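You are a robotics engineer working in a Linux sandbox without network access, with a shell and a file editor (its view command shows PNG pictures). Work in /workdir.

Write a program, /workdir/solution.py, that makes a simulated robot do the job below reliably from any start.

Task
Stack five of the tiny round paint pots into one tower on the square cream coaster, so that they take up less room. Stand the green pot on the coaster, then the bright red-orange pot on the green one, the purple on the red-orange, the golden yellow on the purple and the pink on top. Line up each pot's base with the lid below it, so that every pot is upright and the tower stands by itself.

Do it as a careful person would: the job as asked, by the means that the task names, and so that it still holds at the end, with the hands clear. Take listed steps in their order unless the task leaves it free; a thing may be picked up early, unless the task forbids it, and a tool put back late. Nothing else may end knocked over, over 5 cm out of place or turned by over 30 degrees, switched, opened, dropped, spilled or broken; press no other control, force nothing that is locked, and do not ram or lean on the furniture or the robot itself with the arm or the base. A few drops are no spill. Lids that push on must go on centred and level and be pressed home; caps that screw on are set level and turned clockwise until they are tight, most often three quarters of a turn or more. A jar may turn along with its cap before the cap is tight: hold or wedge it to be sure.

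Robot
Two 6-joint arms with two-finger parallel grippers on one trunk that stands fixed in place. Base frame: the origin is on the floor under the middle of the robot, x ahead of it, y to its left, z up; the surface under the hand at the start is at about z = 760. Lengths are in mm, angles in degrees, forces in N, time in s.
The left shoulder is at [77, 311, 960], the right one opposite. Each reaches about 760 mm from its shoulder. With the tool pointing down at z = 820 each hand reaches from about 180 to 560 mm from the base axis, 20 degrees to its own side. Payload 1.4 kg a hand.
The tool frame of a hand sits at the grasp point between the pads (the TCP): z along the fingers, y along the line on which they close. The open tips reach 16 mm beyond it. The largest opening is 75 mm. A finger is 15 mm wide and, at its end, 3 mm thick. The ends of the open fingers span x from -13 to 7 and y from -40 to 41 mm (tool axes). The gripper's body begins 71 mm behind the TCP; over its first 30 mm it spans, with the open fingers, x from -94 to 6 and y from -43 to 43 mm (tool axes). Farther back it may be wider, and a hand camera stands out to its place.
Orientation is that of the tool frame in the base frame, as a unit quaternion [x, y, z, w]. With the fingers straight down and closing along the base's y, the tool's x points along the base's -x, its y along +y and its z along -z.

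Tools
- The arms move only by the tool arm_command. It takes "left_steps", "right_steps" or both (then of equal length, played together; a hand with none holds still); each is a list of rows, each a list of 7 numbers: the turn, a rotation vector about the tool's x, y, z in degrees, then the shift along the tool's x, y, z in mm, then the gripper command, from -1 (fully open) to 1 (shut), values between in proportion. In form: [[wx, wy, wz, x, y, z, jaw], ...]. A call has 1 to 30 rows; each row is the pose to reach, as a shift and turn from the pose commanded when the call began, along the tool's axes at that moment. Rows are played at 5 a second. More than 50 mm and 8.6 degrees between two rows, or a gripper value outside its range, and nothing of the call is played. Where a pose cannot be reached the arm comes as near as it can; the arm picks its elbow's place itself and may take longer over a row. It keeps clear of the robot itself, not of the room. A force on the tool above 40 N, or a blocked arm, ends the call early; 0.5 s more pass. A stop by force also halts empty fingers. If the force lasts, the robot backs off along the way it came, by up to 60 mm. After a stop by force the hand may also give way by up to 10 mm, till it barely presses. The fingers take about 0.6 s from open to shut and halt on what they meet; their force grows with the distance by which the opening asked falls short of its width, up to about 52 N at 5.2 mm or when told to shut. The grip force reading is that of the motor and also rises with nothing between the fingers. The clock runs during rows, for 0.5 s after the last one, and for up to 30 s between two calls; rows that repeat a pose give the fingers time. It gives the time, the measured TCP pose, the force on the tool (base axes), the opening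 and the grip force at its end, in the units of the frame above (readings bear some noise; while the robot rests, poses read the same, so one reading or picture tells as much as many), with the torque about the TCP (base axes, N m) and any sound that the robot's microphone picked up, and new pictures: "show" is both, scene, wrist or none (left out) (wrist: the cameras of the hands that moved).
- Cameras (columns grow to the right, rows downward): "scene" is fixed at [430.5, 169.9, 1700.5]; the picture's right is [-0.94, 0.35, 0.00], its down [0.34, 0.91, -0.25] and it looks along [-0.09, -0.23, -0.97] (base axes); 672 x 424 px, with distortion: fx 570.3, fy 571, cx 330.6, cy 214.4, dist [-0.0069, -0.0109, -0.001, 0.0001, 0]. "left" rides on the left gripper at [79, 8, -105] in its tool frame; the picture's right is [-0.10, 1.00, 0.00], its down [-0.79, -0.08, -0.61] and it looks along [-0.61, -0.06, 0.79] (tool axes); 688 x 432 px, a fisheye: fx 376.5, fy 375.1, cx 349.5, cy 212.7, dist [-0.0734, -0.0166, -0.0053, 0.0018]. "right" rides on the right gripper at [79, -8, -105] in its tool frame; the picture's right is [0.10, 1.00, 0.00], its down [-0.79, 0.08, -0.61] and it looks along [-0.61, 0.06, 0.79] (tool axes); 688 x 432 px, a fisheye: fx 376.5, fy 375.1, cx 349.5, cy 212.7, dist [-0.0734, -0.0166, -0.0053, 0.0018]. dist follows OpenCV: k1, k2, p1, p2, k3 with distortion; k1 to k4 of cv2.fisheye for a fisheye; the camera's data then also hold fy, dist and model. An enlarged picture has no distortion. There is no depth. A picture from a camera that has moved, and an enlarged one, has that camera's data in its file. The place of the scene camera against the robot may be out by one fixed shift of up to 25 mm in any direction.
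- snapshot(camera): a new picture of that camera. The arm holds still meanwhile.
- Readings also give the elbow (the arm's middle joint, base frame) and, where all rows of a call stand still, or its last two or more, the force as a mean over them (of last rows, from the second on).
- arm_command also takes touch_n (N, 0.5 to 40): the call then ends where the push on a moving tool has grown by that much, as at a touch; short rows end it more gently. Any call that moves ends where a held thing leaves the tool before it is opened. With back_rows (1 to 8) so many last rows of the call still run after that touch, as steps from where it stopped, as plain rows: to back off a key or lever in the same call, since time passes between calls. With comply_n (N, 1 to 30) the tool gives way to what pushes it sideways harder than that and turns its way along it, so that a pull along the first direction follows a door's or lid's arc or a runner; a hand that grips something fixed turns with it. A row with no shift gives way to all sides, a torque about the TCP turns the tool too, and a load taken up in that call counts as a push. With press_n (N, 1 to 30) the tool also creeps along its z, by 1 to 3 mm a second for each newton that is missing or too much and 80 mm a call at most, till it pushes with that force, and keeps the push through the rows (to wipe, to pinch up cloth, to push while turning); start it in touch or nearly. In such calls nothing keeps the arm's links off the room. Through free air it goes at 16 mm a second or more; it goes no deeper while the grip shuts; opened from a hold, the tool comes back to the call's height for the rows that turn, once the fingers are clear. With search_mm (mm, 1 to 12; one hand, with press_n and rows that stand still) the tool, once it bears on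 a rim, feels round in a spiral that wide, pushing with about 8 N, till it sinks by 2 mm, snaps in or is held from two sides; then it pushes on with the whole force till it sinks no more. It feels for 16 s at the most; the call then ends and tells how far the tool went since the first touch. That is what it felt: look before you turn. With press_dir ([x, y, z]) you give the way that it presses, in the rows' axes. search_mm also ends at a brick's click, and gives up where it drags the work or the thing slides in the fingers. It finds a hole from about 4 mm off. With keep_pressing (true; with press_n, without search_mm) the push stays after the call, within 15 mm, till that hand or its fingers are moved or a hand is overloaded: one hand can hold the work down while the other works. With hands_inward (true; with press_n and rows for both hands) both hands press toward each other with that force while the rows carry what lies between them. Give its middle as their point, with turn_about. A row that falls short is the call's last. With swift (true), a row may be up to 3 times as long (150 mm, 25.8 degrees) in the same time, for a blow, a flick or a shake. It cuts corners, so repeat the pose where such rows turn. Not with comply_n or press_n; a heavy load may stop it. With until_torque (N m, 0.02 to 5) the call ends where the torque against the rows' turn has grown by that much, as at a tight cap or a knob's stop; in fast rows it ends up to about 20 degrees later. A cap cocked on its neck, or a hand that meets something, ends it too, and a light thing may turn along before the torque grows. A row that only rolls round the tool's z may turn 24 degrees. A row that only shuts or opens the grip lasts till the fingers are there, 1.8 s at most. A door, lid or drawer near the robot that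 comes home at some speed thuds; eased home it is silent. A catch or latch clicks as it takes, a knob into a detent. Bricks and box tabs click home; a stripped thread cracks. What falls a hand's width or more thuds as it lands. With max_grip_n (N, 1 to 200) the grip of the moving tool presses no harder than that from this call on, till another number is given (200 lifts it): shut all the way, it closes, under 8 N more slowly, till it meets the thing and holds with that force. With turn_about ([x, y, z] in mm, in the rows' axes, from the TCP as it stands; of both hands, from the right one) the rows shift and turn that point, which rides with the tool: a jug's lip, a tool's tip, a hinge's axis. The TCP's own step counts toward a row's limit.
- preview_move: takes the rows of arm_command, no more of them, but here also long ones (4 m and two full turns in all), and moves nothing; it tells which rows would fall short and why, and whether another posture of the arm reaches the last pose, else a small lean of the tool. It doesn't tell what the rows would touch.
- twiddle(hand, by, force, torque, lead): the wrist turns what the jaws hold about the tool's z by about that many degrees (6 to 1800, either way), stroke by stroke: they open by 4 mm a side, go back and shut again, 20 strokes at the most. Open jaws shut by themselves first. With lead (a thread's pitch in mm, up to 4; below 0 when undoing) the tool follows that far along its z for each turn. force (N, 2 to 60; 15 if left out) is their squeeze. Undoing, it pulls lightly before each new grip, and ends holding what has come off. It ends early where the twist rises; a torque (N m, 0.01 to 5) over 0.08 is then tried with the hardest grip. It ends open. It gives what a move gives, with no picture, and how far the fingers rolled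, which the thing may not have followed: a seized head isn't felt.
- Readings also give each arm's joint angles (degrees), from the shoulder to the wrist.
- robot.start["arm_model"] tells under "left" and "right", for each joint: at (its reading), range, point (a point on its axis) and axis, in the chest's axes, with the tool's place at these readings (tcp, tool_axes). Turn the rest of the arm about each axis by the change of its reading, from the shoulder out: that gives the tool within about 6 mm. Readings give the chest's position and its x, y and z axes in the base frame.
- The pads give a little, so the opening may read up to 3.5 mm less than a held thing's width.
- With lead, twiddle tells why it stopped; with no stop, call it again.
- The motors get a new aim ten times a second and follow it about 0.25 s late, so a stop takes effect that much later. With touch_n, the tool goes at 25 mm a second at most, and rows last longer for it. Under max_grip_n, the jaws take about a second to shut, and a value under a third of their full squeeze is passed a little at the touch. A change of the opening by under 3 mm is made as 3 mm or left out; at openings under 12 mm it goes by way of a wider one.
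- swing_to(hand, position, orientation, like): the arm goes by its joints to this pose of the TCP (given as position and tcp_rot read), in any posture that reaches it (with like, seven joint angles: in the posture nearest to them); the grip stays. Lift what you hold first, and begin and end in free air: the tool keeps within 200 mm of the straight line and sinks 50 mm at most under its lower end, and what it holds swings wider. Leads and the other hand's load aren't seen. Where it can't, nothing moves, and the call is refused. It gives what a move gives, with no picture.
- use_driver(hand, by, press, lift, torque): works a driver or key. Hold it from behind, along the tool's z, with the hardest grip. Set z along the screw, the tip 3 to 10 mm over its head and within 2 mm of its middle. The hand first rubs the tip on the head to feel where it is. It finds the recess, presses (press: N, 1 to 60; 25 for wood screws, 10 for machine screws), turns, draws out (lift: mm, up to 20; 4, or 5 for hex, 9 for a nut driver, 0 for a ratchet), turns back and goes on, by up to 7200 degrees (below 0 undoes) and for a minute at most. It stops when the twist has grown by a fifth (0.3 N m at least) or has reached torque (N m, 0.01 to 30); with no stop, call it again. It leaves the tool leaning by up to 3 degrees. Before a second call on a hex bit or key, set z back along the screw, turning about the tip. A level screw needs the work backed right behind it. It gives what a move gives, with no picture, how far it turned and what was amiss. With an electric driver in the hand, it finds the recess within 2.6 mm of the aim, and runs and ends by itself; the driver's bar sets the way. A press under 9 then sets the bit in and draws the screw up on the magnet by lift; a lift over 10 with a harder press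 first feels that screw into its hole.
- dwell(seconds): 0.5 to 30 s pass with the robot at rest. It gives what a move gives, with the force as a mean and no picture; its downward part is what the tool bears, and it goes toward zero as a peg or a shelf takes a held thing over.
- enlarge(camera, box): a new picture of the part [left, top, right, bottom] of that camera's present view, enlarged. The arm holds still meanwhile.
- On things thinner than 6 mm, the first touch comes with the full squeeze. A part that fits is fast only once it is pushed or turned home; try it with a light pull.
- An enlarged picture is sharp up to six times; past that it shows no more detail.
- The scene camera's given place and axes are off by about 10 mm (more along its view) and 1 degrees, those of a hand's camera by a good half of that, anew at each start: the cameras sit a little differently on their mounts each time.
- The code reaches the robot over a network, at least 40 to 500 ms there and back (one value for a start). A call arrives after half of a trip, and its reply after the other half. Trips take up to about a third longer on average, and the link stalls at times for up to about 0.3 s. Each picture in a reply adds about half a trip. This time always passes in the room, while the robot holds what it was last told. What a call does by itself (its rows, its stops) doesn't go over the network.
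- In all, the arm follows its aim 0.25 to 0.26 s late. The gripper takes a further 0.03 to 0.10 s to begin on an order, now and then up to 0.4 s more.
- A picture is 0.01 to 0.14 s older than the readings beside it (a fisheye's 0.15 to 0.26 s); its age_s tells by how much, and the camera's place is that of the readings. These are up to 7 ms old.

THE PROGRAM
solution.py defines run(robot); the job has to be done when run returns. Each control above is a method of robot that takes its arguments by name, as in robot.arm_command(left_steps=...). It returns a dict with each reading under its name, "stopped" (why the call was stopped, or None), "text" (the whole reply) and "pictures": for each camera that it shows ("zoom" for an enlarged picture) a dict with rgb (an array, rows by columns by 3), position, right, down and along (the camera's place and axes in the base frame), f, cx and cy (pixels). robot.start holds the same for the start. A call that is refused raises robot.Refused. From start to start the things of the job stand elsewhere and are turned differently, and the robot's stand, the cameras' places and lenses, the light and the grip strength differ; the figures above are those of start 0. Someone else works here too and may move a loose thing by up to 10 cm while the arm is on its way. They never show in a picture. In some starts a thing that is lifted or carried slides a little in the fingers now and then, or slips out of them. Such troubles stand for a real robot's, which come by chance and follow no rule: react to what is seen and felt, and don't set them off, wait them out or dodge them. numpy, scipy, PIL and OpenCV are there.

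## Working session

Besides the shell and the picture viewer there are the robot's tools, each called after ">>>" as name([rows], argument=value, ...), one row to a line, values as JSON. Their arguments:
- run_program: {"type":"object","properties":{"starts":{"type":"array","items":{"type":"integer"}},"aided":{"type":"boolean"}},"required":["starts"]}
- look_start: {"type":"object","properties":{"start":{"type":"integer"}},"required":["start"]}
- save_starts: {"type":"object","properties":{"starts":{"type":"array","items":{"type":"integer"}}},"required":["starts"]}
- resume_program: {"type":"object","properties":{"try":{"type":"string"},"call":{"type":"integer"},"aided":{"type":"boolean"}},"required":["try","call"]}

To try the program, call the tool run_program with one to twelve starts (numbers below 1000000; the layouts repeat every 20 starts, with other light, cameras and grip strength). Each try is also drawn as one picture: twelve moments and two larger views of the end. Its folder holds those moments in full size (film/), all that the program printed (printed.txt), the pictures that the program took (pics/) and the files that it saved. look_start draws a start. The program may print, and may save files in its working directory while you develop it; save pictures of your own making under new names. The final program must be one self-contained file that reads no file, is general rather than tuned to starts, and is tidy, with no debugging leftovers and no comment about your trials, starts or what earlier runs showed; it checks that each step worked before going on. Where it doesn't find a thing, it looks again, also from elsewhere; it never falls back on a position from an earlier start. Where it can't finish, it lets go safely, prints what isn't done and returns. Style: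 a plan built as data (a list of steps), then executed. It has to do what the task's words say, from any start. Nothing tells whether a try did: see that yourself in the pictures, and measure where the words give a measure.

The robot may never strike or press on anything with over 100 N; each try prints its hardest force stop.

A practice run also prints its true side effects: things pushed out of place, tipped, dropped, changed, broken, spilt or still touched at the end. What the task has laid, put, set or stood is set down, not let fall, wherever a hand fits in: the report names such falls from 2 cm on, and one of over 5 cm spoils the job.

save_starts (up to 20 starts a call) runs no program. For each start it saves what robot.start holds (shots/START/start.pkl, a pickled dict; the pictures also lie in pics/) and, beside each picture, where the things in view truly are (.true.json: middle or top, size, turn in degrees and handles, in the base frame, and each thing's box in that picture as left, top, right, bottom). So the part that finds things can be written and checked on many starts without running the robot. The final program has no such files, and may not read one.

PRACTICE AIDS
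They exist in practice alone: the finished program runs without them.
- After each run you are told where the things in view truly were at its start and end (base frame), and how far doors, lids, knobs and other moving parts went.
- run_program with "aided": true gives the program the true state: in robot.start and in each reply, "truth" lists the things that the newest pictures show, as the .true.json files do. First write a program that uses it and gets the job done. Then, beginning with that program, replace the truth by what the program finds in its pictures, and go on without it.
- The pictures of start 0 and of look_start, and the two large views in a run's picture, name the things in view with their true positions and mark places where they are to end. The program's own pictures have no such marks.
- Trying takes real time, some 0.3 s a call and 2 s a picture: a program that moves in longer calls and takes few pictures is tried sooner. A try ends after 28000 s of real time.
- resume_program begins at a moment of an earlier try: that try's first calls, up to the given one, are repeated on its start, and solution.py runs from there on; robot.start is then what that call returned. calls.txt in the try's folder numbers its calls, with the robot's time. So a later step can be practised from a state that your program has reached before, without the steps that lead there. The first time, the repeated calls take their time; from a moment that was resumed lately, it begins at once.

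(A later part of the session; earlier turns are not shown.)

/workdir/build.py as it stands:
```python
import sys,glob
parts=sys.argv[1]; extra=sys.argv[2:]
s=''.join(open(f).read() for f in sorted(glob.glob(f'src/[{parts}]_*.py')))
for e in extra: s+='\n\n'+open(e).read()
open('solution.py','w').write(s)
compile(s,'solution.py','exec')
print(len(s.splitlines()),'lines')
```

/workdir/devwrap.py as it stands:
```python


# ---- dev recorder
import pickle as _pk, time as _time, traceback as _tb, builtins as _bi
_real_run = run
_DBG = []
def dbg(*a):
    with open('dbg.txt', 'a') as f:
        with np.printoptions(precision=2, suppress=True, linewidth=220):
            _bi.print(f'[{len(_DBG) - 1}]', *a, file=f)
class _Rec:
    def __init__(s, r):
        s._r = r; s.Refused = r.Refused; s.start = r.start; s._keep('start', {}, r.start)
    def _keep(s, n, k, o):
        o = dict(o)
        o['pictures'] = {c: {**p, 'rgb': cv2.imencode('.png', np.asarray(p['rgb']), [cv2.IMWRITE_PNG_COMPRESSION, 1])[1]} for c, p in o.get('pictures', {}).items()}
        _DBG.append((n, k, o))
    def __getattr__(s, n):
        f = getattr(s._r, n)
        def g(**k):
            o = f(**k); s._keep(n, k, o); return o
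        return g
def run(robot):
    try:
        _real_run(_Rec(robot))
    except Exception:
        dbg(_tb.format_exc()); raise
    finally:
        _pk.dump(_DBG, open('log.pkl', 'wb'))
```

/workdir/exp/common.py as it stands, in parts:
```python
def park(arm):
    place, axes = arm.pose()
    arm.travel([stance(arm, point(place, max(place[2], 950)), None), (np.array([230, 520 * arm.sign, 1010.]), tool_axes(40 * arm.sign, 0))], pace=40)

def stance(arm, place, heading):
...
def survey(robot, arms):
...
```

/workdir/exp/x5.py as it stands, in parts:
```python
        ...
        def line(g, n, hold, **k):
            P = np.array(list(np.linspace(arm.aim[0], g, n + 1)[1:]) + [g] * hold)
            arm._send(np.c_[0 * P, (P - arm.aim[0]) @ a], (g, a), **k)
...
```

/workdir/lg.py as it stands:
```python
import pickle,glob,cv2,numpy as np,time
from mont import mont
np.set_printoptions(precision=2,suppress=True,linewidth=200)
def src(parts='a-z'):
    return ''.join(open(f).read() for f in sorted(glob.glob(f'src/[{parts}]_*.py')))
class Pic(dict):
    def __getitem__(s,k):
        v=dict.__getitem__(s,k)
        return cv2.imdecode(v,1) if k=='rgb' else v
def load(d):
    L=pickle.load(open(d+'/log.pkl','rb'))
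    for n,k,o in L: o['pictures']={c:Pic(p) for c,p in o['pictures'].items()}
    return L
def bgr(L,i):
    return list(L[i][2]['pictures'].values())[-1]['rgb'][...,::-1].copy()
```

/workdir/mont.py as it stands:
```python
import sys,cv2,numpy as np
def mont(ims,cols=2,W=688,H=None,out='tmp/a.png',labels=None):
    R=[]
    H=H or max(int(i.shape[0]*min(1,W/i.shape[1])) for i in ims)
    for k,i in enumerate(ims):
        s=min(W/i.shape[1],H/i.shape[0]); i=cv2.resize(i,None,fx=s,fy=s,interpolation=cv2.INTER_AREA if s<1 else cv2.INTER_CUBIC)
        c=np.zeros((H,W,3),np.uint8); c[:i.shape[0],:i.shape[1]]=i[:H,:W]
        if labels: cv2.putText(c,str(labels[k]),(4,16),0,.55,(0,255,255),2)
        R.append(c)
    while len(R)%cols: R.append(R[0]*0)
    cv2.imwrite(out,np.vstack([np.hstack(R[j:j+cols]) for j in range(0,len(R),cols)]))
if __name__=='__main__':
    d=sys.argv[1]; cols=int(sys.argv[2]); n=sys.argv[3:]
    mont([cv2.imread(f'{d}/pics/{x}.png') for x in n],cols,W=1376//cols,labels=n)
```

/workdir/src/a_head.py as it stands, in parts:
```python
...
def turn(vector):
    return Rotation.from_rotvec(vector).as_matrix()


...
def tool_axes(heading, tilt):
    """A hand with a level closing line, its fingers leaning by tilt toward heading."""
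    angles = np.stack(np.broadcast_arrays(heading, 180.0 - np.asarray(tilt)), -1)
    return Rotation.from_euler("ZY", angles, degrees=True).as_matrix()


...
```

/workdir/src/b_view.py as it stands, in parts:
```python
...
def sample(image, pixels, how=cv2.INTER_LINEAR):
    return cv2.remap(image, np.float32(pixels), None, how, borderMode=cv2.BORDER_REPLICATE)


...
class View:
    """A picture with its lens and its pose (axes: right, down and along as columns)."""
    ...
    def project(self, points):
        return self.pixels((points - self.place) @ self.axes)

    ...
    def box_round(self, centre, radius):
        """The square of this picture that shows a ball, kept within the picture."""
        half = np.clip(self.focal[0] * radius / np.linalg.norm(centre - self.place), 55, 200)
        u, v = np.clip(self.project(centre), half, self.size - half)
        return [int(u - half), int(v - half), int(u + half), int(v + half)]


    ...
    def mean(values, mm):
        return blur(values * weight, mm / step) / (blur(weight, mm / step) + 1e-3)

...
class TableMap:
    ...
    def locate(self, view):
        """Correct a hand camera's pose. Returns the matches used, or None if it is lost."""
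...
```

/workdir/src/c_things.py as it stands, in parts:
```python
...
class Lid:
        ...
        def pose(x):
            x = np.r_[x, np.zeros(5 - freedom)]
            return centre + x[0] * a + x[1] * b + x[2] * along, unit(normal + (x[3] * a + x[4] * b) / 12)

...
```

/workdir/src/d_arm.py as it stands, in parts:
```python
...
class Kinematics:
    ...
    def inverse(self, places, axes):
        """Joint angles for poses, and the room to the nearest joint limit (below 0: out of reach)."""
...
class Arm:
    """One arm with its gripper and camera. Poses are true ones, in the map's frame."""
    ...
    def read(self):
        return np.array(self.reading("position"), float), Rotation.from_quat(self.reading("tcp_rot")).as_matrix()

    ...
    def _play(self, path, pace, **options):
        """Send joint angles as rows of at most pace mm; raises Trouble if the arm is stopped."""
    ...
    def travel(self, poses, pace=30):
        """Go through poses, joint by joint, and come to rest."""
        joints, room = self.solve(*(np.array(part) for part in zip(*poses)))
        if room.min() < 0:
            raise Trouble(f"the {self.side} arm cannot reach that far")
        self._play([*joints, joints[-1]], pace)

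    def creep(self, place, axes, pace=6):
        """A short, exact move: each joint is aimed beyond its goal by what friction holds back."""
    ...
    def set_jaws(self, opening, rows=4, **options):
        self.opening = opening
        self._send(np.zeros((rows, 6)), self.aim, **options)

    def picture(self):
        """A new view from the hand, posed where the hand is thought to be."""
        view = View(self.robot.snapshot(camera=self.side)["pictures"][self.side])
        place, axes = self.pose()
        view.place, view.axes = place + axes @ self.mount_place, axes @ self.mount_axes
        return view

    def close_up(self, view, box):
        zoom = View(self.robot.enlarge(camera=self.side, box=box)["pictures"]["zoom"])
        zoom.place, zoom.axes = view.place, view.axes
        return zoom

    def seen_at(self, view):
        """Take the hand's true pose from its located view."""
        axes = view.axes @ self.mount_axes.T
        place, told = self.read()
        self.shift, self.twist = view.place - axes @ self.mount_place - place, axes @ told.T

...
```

```bash
cd /workdir && cat $(ls -d runs/* | tail -1)/dbg.txt
```

```text
[26] {} 1 [-0.13  0.4   0.26 -0.7   0.15 -0.4 ] 
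 [[ 0.   0.1  0.8  0.9  0.9  0.9  1.6  1.6  2.   2.7  2.8  3.1  3.1  3.1  3.1  3.   3.   2.6  2.5  2.5  2.3  2.2  1.7  1.6]
 [ 0.5  0.7  0.   0.4  1.1  1.   0.   0.   0.4 -0.4  0.  -0.3 -0.3 -0.2  0.5  0.1  0.1  0.3  0.  -0.3 -1.  -0.4 -0.4 -0.5]
 [-0.5 -0.8 -0.4 -0.7 -1.1 -1.1 -0.2 -0.5 -0.6  0.  -0.6  0.   0.  -0.2 -0.8 -0.4 -0.4 -0.9 -0.6 -0.4  0.  -0.2 -0.3 -0.1]]
[50] {} 2 [-0.13 -1.2   0.76 -0.6   0.05 -0.3 ] 
 [[-0.1 -0.1 -0.4 -0.4 -0.5 -0.6 -0.6 -0.6 -0.6 -0.7 -0.6 -0.5 -0.6 -0.7 -0.7 -0.8 -0.8 -0.8 -0.9 -0.9 -0.9 -0.9 -0.9 -0.9]
 [ 0.4  0.9  1.5  1.6  1.7  2.1  2.6  2.6  3.1  2.4  2.4  4.1  2.9  3.3  3.   2.5  1.7  1.9  0.6  0.6  0.7 -0.2 -0.1  0. ]
 [-0.3 -0.3 -0.5 -0.5 -0.3 -0.4 -0.6 -0.4 -0.6  0.2  0.1 -0.6 -0.1 -0.7 -0.4 -0.2 -0.3 -0.3  0.3  0.2  0.2  0.3  0.1  0.3]]
[74] {} 3 [-0.13 -0.3   0.76 -0.9  -0.05 -0.3 ] 
 [[ 0.1  0.   0.   0.   0.   0.1  0.   0.   0.   0.   0.   0.  -0.1 -0.1 -0.1  0.   0.   0.1  0.   0.   0.1  0.   0.  -0.1]
 [ 0.2  0.9  0.8  0.9  0.8  1.   0.8  0.7  1.   0.   0.4  0.2  0.3 -0.2 -0.3  0.1 -0.4  0.3  0.4  0.4  0.7  0.6  1.3  0.9]
 [-0.2 -0.4  0.   0.1  0.1  0.2  0.8  1.2  1.2  2.3  2.2  2.4  2.4  2.4  2.4  1.8  1.7  1.3  0.7  0.7 -0.1 -0.1 -1.  -0.9]]
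[98] {'comply_n': 30} 1 [-0.03 -0.2  -0.14  0.   -0.05 -0.3 ] 
 [[ 0.1  0.2  0.1  0.2  0.4  0.5  1.   1.2  1.3  1.6  1.8  1.9  2.2  2.4  2.3  2.2  2.3  2.1  2.1  1.6  1.5  1.2  1.1  0.8]
 [-0.1  1.   0.3  0.3  0.1  0.1  0.1  0.1  0.1  0.2  0.2  0.7 -0.3  0.   0.  -0.7 -0.7  0.  -0.2  0.2  0.2 -0.2 -0.3  0.1]
 [-0.1 -0.7 -0.2 -0.4 -0.1 -0.1 -0.1 -0.1 -0.2 -0.1 -0.1 -0.4  0.  -0.4  0.   0.4  0.3 -0.2  0.1 -0.3 -0.2 -0.2  0.2 -0.1]]
[122] {'comply_n': 30} 2 [-0.03 -1.   -0.24  0.1   0.05  0.  ] 
 [[-0.1 -0.2 -0.2 -0.5 -0.5 -0.5 -0.6 -0.5 -0.6 -0.5 -0.5 -0.5 -0.5 -0.6 -0.6 -0.6 -0.7 -0.7 -0.7 -0.8 -0.9 -0.9 -0.8 -0.9]
 [ 0.   0.6  0.7  1.3  1.6  1.7  1.4  2.   1.8  2.2  2.7  2.5  2.5  1.8  1.5  2.1  2.   1.4  1.3  0.7  0.3  0.2  0.4 -0.5]
 [ 0.   0.  -0.3 -0.1 -0.4 -0.3  0.4 -0.1  0.1  0.  -0.2  0.3  0.3  0.5  0.6 -0.4 -0.2  0.1  0.2  0.2  0.4  0.4 -0.1  0.2]]
[146] {'comply_n': 30} 3 [ 0.07 -0.1   0.26 -0.1   0.05  0.  ] 
 [[ 0.   0.   0.1  0.   0.   0.1  0.   0.1  0.1  0.1  0.   0.   0.   0.   0.  -0.1  0.1  0.   0.1  0.   0.   0.   0.   0. ]
 [ 0.1 -0.3  0.8  0.  -0.1  0.7  0.2  0.1  0.8  0.7  0.4  0.3 -0.3 -0.3 -0.2 -0.5  0.   0.   0.4  0.5 -0.3  0.1 -0.1 -0.1]
 [ 0.   0.7  0.3  1.2  1.2  1.3  1.9  1.9  2.   2.1  2.8  2.9  2.9  2.7  2.7  2.7  1.8  1.9  0.8  0.8  0.8  0.6  0.4  0.4]]
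[146] time_s: 167.4
left_position: [229.2, 522.7, 1010.5]
left_tcp_rot: [-0.344, 0.939, 0.0, 0.0]
left_wrist_force: [-0.3, 0.9, -0.9]
left_moment: [0.05, 0.01, 0.02]
left_grip_width: 75.1
left_grasp_force: 0.1
left_joint angles: [-51.0, 11.5, 0.0, 84.9, 83.6, 90.0, -10.8]
left_elbow: [106.2, 356.2, 1219.0]
right_position: [559.9, -40.9, 860.9]
right_tcp_rot: [0.0, 0.968, -0.002, 0.25]
right_wrist_force: [-6.2, -3.3, -0.5]
right_moment: [0.0, 0.01, 0.02]
right_grip_width: 75.1
right_grasp_force: 0.1
right_joint angles: [29.5, 57.5, 0.0, 48.0, 49.0, 103.9, 26.4]
right_elbow: [271.1, -180.0, 1101.9]
right joints allow a turn about the tool's z of: [90.0, -150.0]
chest position: [-0.1, 0.1, 960.0]
chest axes: [[1.0, 0.0, 0.0], [0.0, 1.0, 0.0], [0.0, 0.0, 1.0]]
```

```bash
cd /workdir && cat > exp/x7.py <<'EOF'
def run(robot):
    arms = [Arm(robot, s) for s in ("left", "right")]
    park(arms[0])
    arm = arms[1]
    rng = np.random.default_rng(1)
    F = arm.FRICTION
    inv = lambda p, a: arm.model.inverse(p, a)[0][0]
    def lead(scale, relax=True, hold=3, **k):
        def f(g, a):
            goal, now = inv(g, a), inv(*arm.read())
            l = np.clip((goal - now) / (0.15 * F), -1, 1) * F * scale
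            arm._play([goal + l] * hold + [goal] * relax, 6, **k)
        return f
    def cart(gain, **k):
        def f(g, a):
            q = inv(arm.aim[0] + gain * (g - arm.read()[0]), a)
            arm._play([q, q], 6, **k)
        return f
    def old(g, a): arm.creep(g, a)
    def shake(amp, n):
        def f(g, a):
            goal = inv(g, a)
            arm._play([goal + F * amp * (-1) ** i * (1 - i / n) for i in range(n + 1)], 40)
        return f
    for place, hd in (((580, -40, 850), 0), ((440, -60, 830), 0)):
        p, a = stance(arm, place, hd)
        a = a @ turn([0, np.radians(-5), 0])
        for name, f in (('creep', old), ('lead1', lead(1)), ('lead1 comply', lead(1, comply_n=30)), ('lead.7 stay', lead(.7, False)), ('lead.7 stay comply', lead(.7, False, comply_n=30)), ('cart', cart(1)), ('cart comply', cart(1, comply_n=30)), ('shake', shake(2.5, 12))):
            E = []
            for rep in range(2):
                arm.travel([(p + [0, 0, 50], a), (p + [0, 0, 20], a)])
                f(p + [0, 0, 20], a); f(p + [0, 0, 20], a)
                for i in range(10):
                    g = p + [0, 0, 18 - 2 * i]
                    f(g, a); E.append(arm.read()[0] - g)
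            E = np.array(E)
            dbg(f'{name:20s}', 'mean', E.mean(0), 'sd', E.std(0), 'max', np.abs(E).max(0))
EOF
python3 build.py a-d exp/common.py exp/x7.py devwrap.py
```

```text
734 lines
```

>>> run_program(starts=[5,0], aided=true)

```text
start 5: the program ran to its end; ended at 771 s after 417 calls; force stops 0; side effects: none; picture: runs/010_start5/film.png
truly, at the start (base frame, mm): green paint pot middle [361.0, 64.0, 769.0], turned 135.0 degrees; square clay coaster middle [351.0, -114.0, 764.0], turned 29.0 degrees; orange paint pot middle [552.0, -99.0, 769.0], turned 135.0 degrees; purple paint pot middle [445.0, 49.0, 769.0], turned 135.0 degrees; yellow paint pot middle [332.0, -21.0, 769.0], turned 135.0 degrees; pink paint pot middle [495.0, -156.0, 769.0], turned 135.0 degrees; green paint pot lid middle [361.0, 63.0, 779.0], turned to -0.0 degrees (shut 0.0, open 150.0); tea light carton lid middle [347.0, -364.0, 829.0], turned to -0.0 degrees (shut 0.0, open 170.0); yellow paint pot lid middle [333.0, -22.0, 779.0], turned to -0.0 degrees (shut 0.0, open 150.0); lid middle [406.0, -395.0, 868.0], turned 135.0 degrees; purple paint pot lid middle [446.0, 49.0, 779.0], turned to -0.0 degrees (shut 0.0, open 150.0); tea light carton middle [346.0, -362.0, 794.0], turned 125.0 degrees; pink paint pot lid middle [495.0, -156.0, 779.0], turned to -0.0 degrees (shut 0.0, open 150.0); oil bottle middle [406.0, -395.0, 816.0], turned 135.0 degrees; toffee bag middle [489.0, -355.0, 785.0], turned 120.0 degrees; orange paint pot lid middle [552.0, -99.0, 779.0], turned to -0.0 degrees (shut 0.0, open 150.0)
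truly, at the end (base frame, mm): green paint pot middle [361.0, 64.0, 769.0], turned 135.0 degrees; square clay coaster middle [351.0, -114.0, 764.0], turned 29.0 degrees; orange paint pot middle [552.0, -99.0, 769.0], turned 135.0 degrees; purple paint pot middle [445.0, 49.0, 769.0], turned 135.0 degrees; yellow paint pot middle [332.0, -21.0, 769.0], turned 135.0 degrees; pink paint pot middle [495.0, -156.0, 769.0], turned 135.0 degrees; pink paint pot lid middle [495.0, -156.0, 779.0], turned to -0.0 degrees (shut 0.0, open 150.0); yellow paint pot lid middle [333.0, -22.0, 779.0], turned to -0.0 degrees (shut 0.0, open 150.0); orange paint pot lid middle [552.0, -99.0, 779.0], turned to -0.0 degrees (shut 0.0, open 150.0); purple paint pot lid middle [446.0, 49.0, 779.0], turned to -0.0 degrees (shut 0.0, open 150.0); green paint pot lid middle [361.0, 63.0, 779.0], turned to -0.0 degrees (shut 0.0, open 150.0); vitamin bottle middle [628.0, -234.0, 823.0], turned 129.0 degrees; lid middle [628.0, -234.0, 880.0], turned 129.0 degrees; sticky note pad middle [572.0, -291.0, 784.0], turned 130.0 degrees; toffee bag middle [489.0, -355.0, 785.0], turned 120.0 degrees; laptop docking station middle [577.0, -321.0, 771.0], turned 117.0 degrees
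truly, parts that move: green paint pot lid turns from 0 (shut) to 150 (open) degrees: -0 at the start, -0 to -0 on the way, -0 at the end; tea light carton lid turns from 0 (shut) to 170 (open) degrees: -0 at the start, -0 to -0 on the way, -0 at the end; yellow paint pot lid turns from 0 (shut) to 150 (open) degrees: -0 at the start, -0 to -0 on the way, -0 at the end; purple paint pot lid turns from 0 (shut) to 150 (open) degrees: -0 at the start, -0 to -0 on the way, -0 at the end; pink paint pot lid turns from 0 (shut) to 150 (open) degrees: -0 at the start, -0 to -0 on the way, -0 at the end; orange paint pot lid turns from 0 (shut) to 150 (open) degrees: -0 at the start, -0 to -0 on the way, -0 at the end

start 0: the program ran to its end; ended at 711 s after 417 calls; force stops 0; side effects: none; picture: runs/010_start0/film.png
truly, at the start (base frame, mm): green paint pot middle [396.0, 99.0, 769.0], turned 135.0 degrees; square clay coaster middle [467.0, -79.0, 764.0], turned -83.0 degrees; orange paint pot middle [587.0, -64.0, 769.0], turned 135.0 degrees; purple paint pot middle [481.0, 85.0, 769.0], turned 135.0 degrees; yellow paint pot middle [368.0, 14.0, 769.0], turned 135.0 degrees; pink paint pot middle [530.0, -120.0, 769.0], turned 135.0 degrees; yellow paint pot lid middle [368.0, 14.0, 779.0], turned to -0.0 degrees (shut 0.0, open 150.0); tea light carton lid middle [382.0, -329.0, 829.0], turned to -0.0 degrees (shut 0.0, open 170.0); pink paint pot lid middle [531.0, -121.0, 779.0], turned to -0.0 degrees (shut 0.0, open 150.0); tea light carton middle [381.0, -327.0, 794.0], turned 125.0 degrees; lid middle [442.0, -360.0, 868.0], turned 135.0 degrees; oil bottle middle [442.0, -360.0, 816.0], turned 135.0 degrees; toffee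 bag middle [525.0, -320.0, 785.0], turned 120.0 degrees; orange paint pot lid middle [587.0, -64.0, 779.0], turned to -0.0 degrees (shut 0.0, open 150.0); green paint pot lid middle [396.0, 99.0, 779.0], turned to -0.0 degrees (shut 0.0, open 150.0); purple paint pot lid middle [481.0, 84.0, 779.0], turned to -0.0 degrees (shut 0.0, open 150.0)
truly, at the end (base frame, mm): green paint pot middle [396.0, 99.0, 769.0], turned 135.0 degrees; square clay coaster middle [467.0, -79.0, 764.0], turned -83.0 degrees; orange paint pot middle [587.0, -64.0, 769.0], turned 135.0 degrees; purple paint pot middle [481.0, 85.0, 769.0], turned 135.0 degrees; yellow paint pot middle [368.0, 14.0, 769.0], turned 135.0 degrees; pink paint pot middle [530.0, -120.0, 769.0], turned 135.0 degrees; yellow paint pot lid middle [368.0, 14.0, 779.0], turned to -0.0 degrees (shut 0.0, open 150.0); pink paint pot lid middle [531.0, -121.0, 779.0], turned to -0.0 degrees (shut 0.0, open 150.0); orange paint pot lid middle [587.0, -64.0, 779.0], turned to -0.0 degrees (shut 0.0, open 150.0); purple paint pot lid middle [481.0, 84.0, 779.0], turned to -0.0 degrees (shut 0.0, open 150.0); green paint pot lid middle [396.0, 99.0, 779.0], turned to -0.0 degrees (shut 0.0, open 150.0); sticky note pad middle [607.0, -255.0, 784.0], turned 130.0 degrees; vitamin bottle middle [663.0, -199.0, 823.0], turned 129.0 degrees; toffee bag middle [525.0, -320.0, 785.0], turned 120.0 degrees; tea light carton lid middle [382.0, -329.0, 829.0], turned to -0.0 degrees (shut 0.0, open 170.0); tea light carton middle [381.0, -327.0, 794.0], turned 125.0 degrees
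truly, parts that move: yellow paint pot lid turns from 0 (shut) to 150 (open) degrees: -0 at the start, -0 to -0 on the way, -0 at the end; tea light carton lid turns from 0 (shut) to 170 (open) degrees: -0 at the start, -0 to -0 on the way, -0 at the end; pink paint pot lid turns from 0 (shut) to 150 (open) degrees: -0 at the start, -0 to -0 on the way, -0 at the end; orange paint pot lid turns from 0 (shut) to 150 (open) degrees: -0 at the start, -0 to -0 on the way, -0 at the end; green paint pot lid turns from 0 (shut) to 150 (open) degrees: -0 at the start, -0 to -0 on the way, -0 at the end; purple paint pot lid turns from 0 (shut) to 150 (open) degrees: -0 at the start, -0 to -0 on the way, -0 at the end
```

```bash
cd /workdir && cat runs/010*/dbg.txt
```

```text
[27] creep                mean [-0.05 -0.04  0.02] sd [1.07 0.9  2.83] max [2.2 1.8 5.4]
[53] lead1                mean [-0.47 -0.09 -0.69] sd [0.84 0.77 2.33] max [2.7 1.6 5.4]
[79] lead1 comply         mean [-0.2  -0.03 -1.49] sd [0.64 0.52 2.2 ] max [2.1 1.5 5.5]
[105] lead.7 stay          mean [-0.72 -0.24 -2.27] sd [0.85 0.97 1.9 ] max [2.4 1.7 5.7]
[131] lead.7 stay comply   mean [-0.88 -0.12 -2.12] sd [0.72 0.76 1.72] max [1.8 1.5 4.5]
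[157] cart                 mean [0.03 0.06 0.48] sd [ 3.36  1.77 13.78] max [ 4.7  2.2 16.9]
[183] cart comply          mean [0.01 0.04 0.27] sd [ 3.68  1.93 15.34] max [ 5.   2.9 19.1]
[209] shake                mean [-2.73  2.31 -1.26] sd [1.16 0.87 3.44] max [5.3 3.8 7.3]
[235] creep                mean [-0.09  0.28  0.17] sd [0.89 0.98 1.33] max [2.7 1.9 3.2]
[261] lead1                mean [-2.29  1.33 -0.93] sd [0.99 0.63 1.39] max [4.3 2.6 4.3]
[287] lead1 comply         mean [-3.59  1.11 -2.17] sd [0.93 0.45 1.32] max [5.6 1.7 5.3]
[313] lead.7 stay          mean [-3.09  0.4  -0.57] sd [1.35 0.62 1.87] max [5.  1.5 4.3]
[339] lead.7 stay comply   mean [-4.33 -0.03 -1.05] sd [0.54 0.4  1.95] max [5.3 0.8 4.2]
[365] cart                 mean [ 0.09 -0.    0.09] sd [0.85 0.45 1.54] max [2.6 1.  3.5]
[391] cart comply          mean [-0.04  0.02 -0.09] sd [0.9  0.58 1.25] max [2.  1.2 2.9]
[417] shake                mean [-7.44  0.08 -3.59] sd [0.87 0.41 1.65] max [9.1 1.3 6.4]
[27] creep                mean [-0.21 -0.15 -0.14] sd [1.37 0.73 3.34] max [2.5 1.4 6.1]
[53] lead1                mean [-1.01  0.23 -2.51] sd [0.72 0.65 2.87] max [2.4 1.7 8.5]
[79] lead1 comply         mean [-3.74 -0.39 -3.76] sd [0.76 0.76 2.62] max [5.6 1.4 7.1]
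[105] lead.7 stay          mean [-4.44 -1.43 -4.32] sd [1.03 0.64 3.  ] max [ 6.1  2.4 11.1]
[131] lead.7 stay comply   mean [-5.84 -2.69 -7.29] sd [0.5  0.62 0.93] max [6.7 3.9 8.8]
[157] cart                 mean [ 0.07 -0.02 -0.05] sd [ 4.25  2.15 16.49] max [ 6.1  3.6 20.5]
[183] cart comply          mean [-0.07 -0.04 -0.28] sd [ 4.11  2.12 17.12] max [ 4.9  2.8 19.7]
[209] shake                mean [-5.84 -1.91 -3.08] sd [0.99 0.92 3.25] max [ 7.9  3.3 10.9]
[235] creep                mean [-1.7  -0.98 -2.13] sd [2.4  1.59 3.49] max [5.7 3.7 8.4]
[261] lead1                mean [-5.63 -2.27 -2.51] sd [0.8  0.59 1.02] max [7.  3.5 4.6]
[287] lead1 comply         mean [-6.03 -3.06 -1.59] sd [0.61 0.4  0.85] max [6.9 3.8 4.1]
[313] lead.7 stay          mean [-6.17 -3.42  0.26] sd [0.73 0.66 1.58] max [8.1 4.7 3. ]
[339] lead.7 stay comply   mean [-4.88 -2.91 -0.33] sd [0.57 0.62 1.53] max [5.9 4.  3.1]
[365] cart                 mean [-0.21 -0.07 -0.34] sd [1.05 0.62 1.89] max [2.5 1.2 4.6]
[391] cart comply          mean [ 0.05  0.08 -0.06] sd [1.26 0.72 2.19] max [2.8 1.8 6.4]
[417] shake                mean [-5.48 -3.18 -3.57] sd [0.86 0.8  1.98] max [7.3 4.9 6.9]
```

```bash
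cd /workdir && cat > exp/x8.py <<'EOF'
def run(robot):
    arms = [Arm(robot, s) for s in ("left", "right")]
    L, Rr = arms
    table, whole, tiles = survey(robot, arms)
    out = []
    def look(arm):
        v = arm.picture(); m = table.locate(v)
        if m: arm.seen_at(v)
        else: dbg('LOST')
        return v
    L.travel([stance(L, (330, 200, 950), -70), (np.array([370, 130, 900.]), tool_axes(-80, 45))])
    for hd, op in ((10, 75), (-60, 75), (-60, 45), (85, 45)):
        Rr.travel([stance(Rr, (390, -130, 850), hd)]); Rr.set_jaws(op); look(Rr)
        v = look(L); p, a = Rr.pose()
        z = L.close_up(v, v.box_round(p + a @ [0, 0, -70], 130))
        out.append((z.__dict__, p, a, Rr.mount_place))
    _pk.dump(out, open('hand.pkl', 'wb'))
    Rr.travel([stance(Rr, (330, -200, 950), 0)])
EOF
sed -i 's/(np.array(\[230, 520 \* arm.sign, 1010.\]), tool_axes(40 \* arm.sign, 0))/stance(arm, (230, 520 * arm.sign, 1010), 40 * arm.sign)/' exp/common.py; python3 build.py a-d exp/common.py exp/x8.py devwrap.py
```

```text
715 lines
```

>>> run_program(starts=[7], aided=true)

```text
start 7: the program ran to its end; ended at 83 s after 54 calls; force stops 0; side effects: none; picture: runs/011_start7/film.png
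truly, at the start (base frame, mm): green paint pot middle [396.0, 99.0, 769.0], turned 135.0 degrees; square clay coaster middle [491.0, -36.0, 764.0], turned 70.0 degrees; orange paint pot middle [587.0, -64.0, 769.0], turned 135.0 degrees; purple paint pot middle [481.0, 85.0, 769.0], turned 135.0 degrees; yellow paint pot middle [368.0, 14.0, 769.0], turned 135.0 degrees; pink paint pot middle [530.0, -120.0, 769.0], turned 135.0 degrees; green paint pot lid middle [396.0, 99.0, 779.0], turned to -0.0 degrees (shut 0.0, open 150.0); purple paint pot lid middle [481.0, 84.0, 779.0], turned to -0.0 degrees (shut 0.0, open 150.0); yellow paint pot lid middle [368.0, 14.0, 779.0], turned to -0.0 degrees (shut 0.0, open 150.0); tea light carton lid middle [382.0, -329.0, 829.0], turned to -0.0 degrees (shut 0.0, open 170.0); tea light carton middle [381.0, -327.0, 794.0], turned 125.0 degrees; lid middle [442.0, -360.0, 868.0], turned 135.0 degrees; pink paint pot lid middle [531.0, -121.0, 779.0], turned to -0.0 degrees (shut 0.0, open 150.0); oil bottle middle [442.0, -360.0, 816.0], turned 135.0 degrees; toffee bag middle [525.0, -320.0, 785.0], turned 120.0 degrees; orange paint pot lid middle [587.0, -64.0, 779.0], turned to -0.0 degrees (shut 0.0, open 150.0)
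truly, at the end (base frame, mm): green paint pot middle [396.0, 99.0, 769.0], turned 135.0 degrees; square clay coaster middle [491.0, -36.0, 764.0], turned 70.0 degrees; orange paint pot middle [587.0, -64.0, 769.0], turned 135.0 degrees; purple paint pot middle [481.0, 85.0, 769.0], turned 135.0 degrees; yellow paint pot middle [368.0, 14.0, 769.0], turned 135.0 degrees; pink paint pot middle [530.0, -120.0, 769.0], turned 135.0 degrees; green paint pot lid middle [396.0, 99.0, 779.0], turned to -0.0 degrees (shut 0.0, open 150.0); yellow paint pot lid middle [368.0, 14.0, 779.0], turned to -0.0 degrees (shut 0.0, open 150.0); purple paint pot lid middle [481.0, 84.0, 779.0], turned to -0.0 degrees (shut 0.0, open 150.0); tea light carton lid middle [382.0, -329.0, 829.0], turned to -0.0 degrees (shut 0.0, open 170.0); lid middle [442.0, -360.0, 868.0], turned 135.0 degrees; tea light carton middle [381.0, -327.0, 794.0], turned 125.0 degrees; oil bottle middle [442.0, -360.0, 816.0], turned 135.0 degrees; toffee bag middle [525.0, -320.0, 785.0], turned 120.0 degrees; pink paint pot lid middle [531.0, -121.0, 779.0], turned to -0.0 degrees (shut 0.0, open 150.0); orange paint pot lid middle [587.0, -64.0, 779.0], turned to -0.0 degrees (shut 0.0, open 150.0)
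truly, parts that move: green paint pot lid turns from 0 (shut) to 150 (open) degrees: -0 at the start, -0 to -0 on the way, -0 at the end; purple paint pot lid turns from 0 (shut) to 150 (open) degrees: -0 at the start, -0 to -0 on the way, -0 at the end; yellow paint pot lid turns from 0 (shut) to 150 (open) degrees: -0 at the start, -0 to -0 on the way, -0 at the end; tea light carton lid turns from 0 (shut) to 170 (open) degrees: -0 at the start, -0 to -0 on the way, -0 at the end; pink paint pot lid turns from 0 (shut) to 150 (open) degrees: -0 at the start, -0 to -0 on the way, -0 at the end; orange paint pot lid turns from 0 (shut) to 150 (open) degrees: -0 at the start, -0 to -0 on the way, -0 at the end; brown paint pot lid turns from 0 (shut) to 150 (open) degrees: -0 at the start, -0 to -0 on the way, -0 at the end
```

```bash
cd /workdir && cat runs/011*/dbg.txt; cat > t5.py <<'EOF'
from lg import *
exec(src('a-d'))
H=pickle.load(open('runs/011_start7/hand.pkl','rb'))
ims=[]
for (d,p,a,m),plane in zip(H,(0,1,1,1)):
    v=View.__new__(View); v.__dict__=d
    u=np.arange(-130,130.1,.4); w=np.arange(-200,40.1,.4)
    U,W=np.meshgrid(u,w)
    P=np.stack([U,0*U,W],-1) if plane==0 else np.stack([0*U,U,W],-1)
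    im=sample(v.rgb,v.project(p+P@a.T))[...,::-1]
    im=np.uint8(255*(im/255.)**.55).copy()
    for g in range(-120,121,20):
        x=int((g+130)/.4); cv2.line(im,(x,0),(x,600),(0,255,0) if g==0 else (255,128,0),1); cv2.putText(im,str(g),(x+1,595),0,.4,(0,0,255),1)
    for g in range(-180,41,20):
        y=int((g+200)/.4); cv2.line(im,(0,y),(650,y),(0,255,0) if g==0 else (255,128,0),1); cv2.putText(im,str(g),(1,y-2),0,.4,(0,0,255),1)
    ims.append(im); print((v.place-p)@a,m)
mont(ims,2,W=651)
EOF
python3 t5.py
```

```text
[14] left loc 300 [-5.12 17.54  2.96] [0.46 1.32 2.64]
[17] left loc 369 [-6.07 19.92  1.47] [0.43 1.33 2.71]
[20] left loc 387 [-8.08 18.47  0.95] [0.2  1.37 2.66]
[21] apex True [  80.39    8.15 -104.25] [  78.36    7.45 -106.93]
[24] right loc 246 [-8.34 18.63  0.04] [ 1.65 -1.09 -1.78]
[27] right loc 269 [-6.97 17.83 -0.29] [ 1.46 -1.1  -1.91]
[30] right loc 248 [-8.81 19.02 -1.04] [ 1.68 -1.3  -1.6 ]
[31] apex True [  79.52   -7.67 -104.93] [  78.25   -8.18 -105.3 ]
[32] scene turn [ 0.75 -0.73  0.  ]
[-32.3  395.65 -59.62] [  78.25   -8.18 -105.3 ]
[358.82 181.97 -69.41] [  78.25   -8.18 -105.3 ]
[360.28 184.04 -70.25] [  78.25   -8.18 -105.3 ]
[-405.94   61.77  -58.06] [  78.25   -8.18 -105.3 ]
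```

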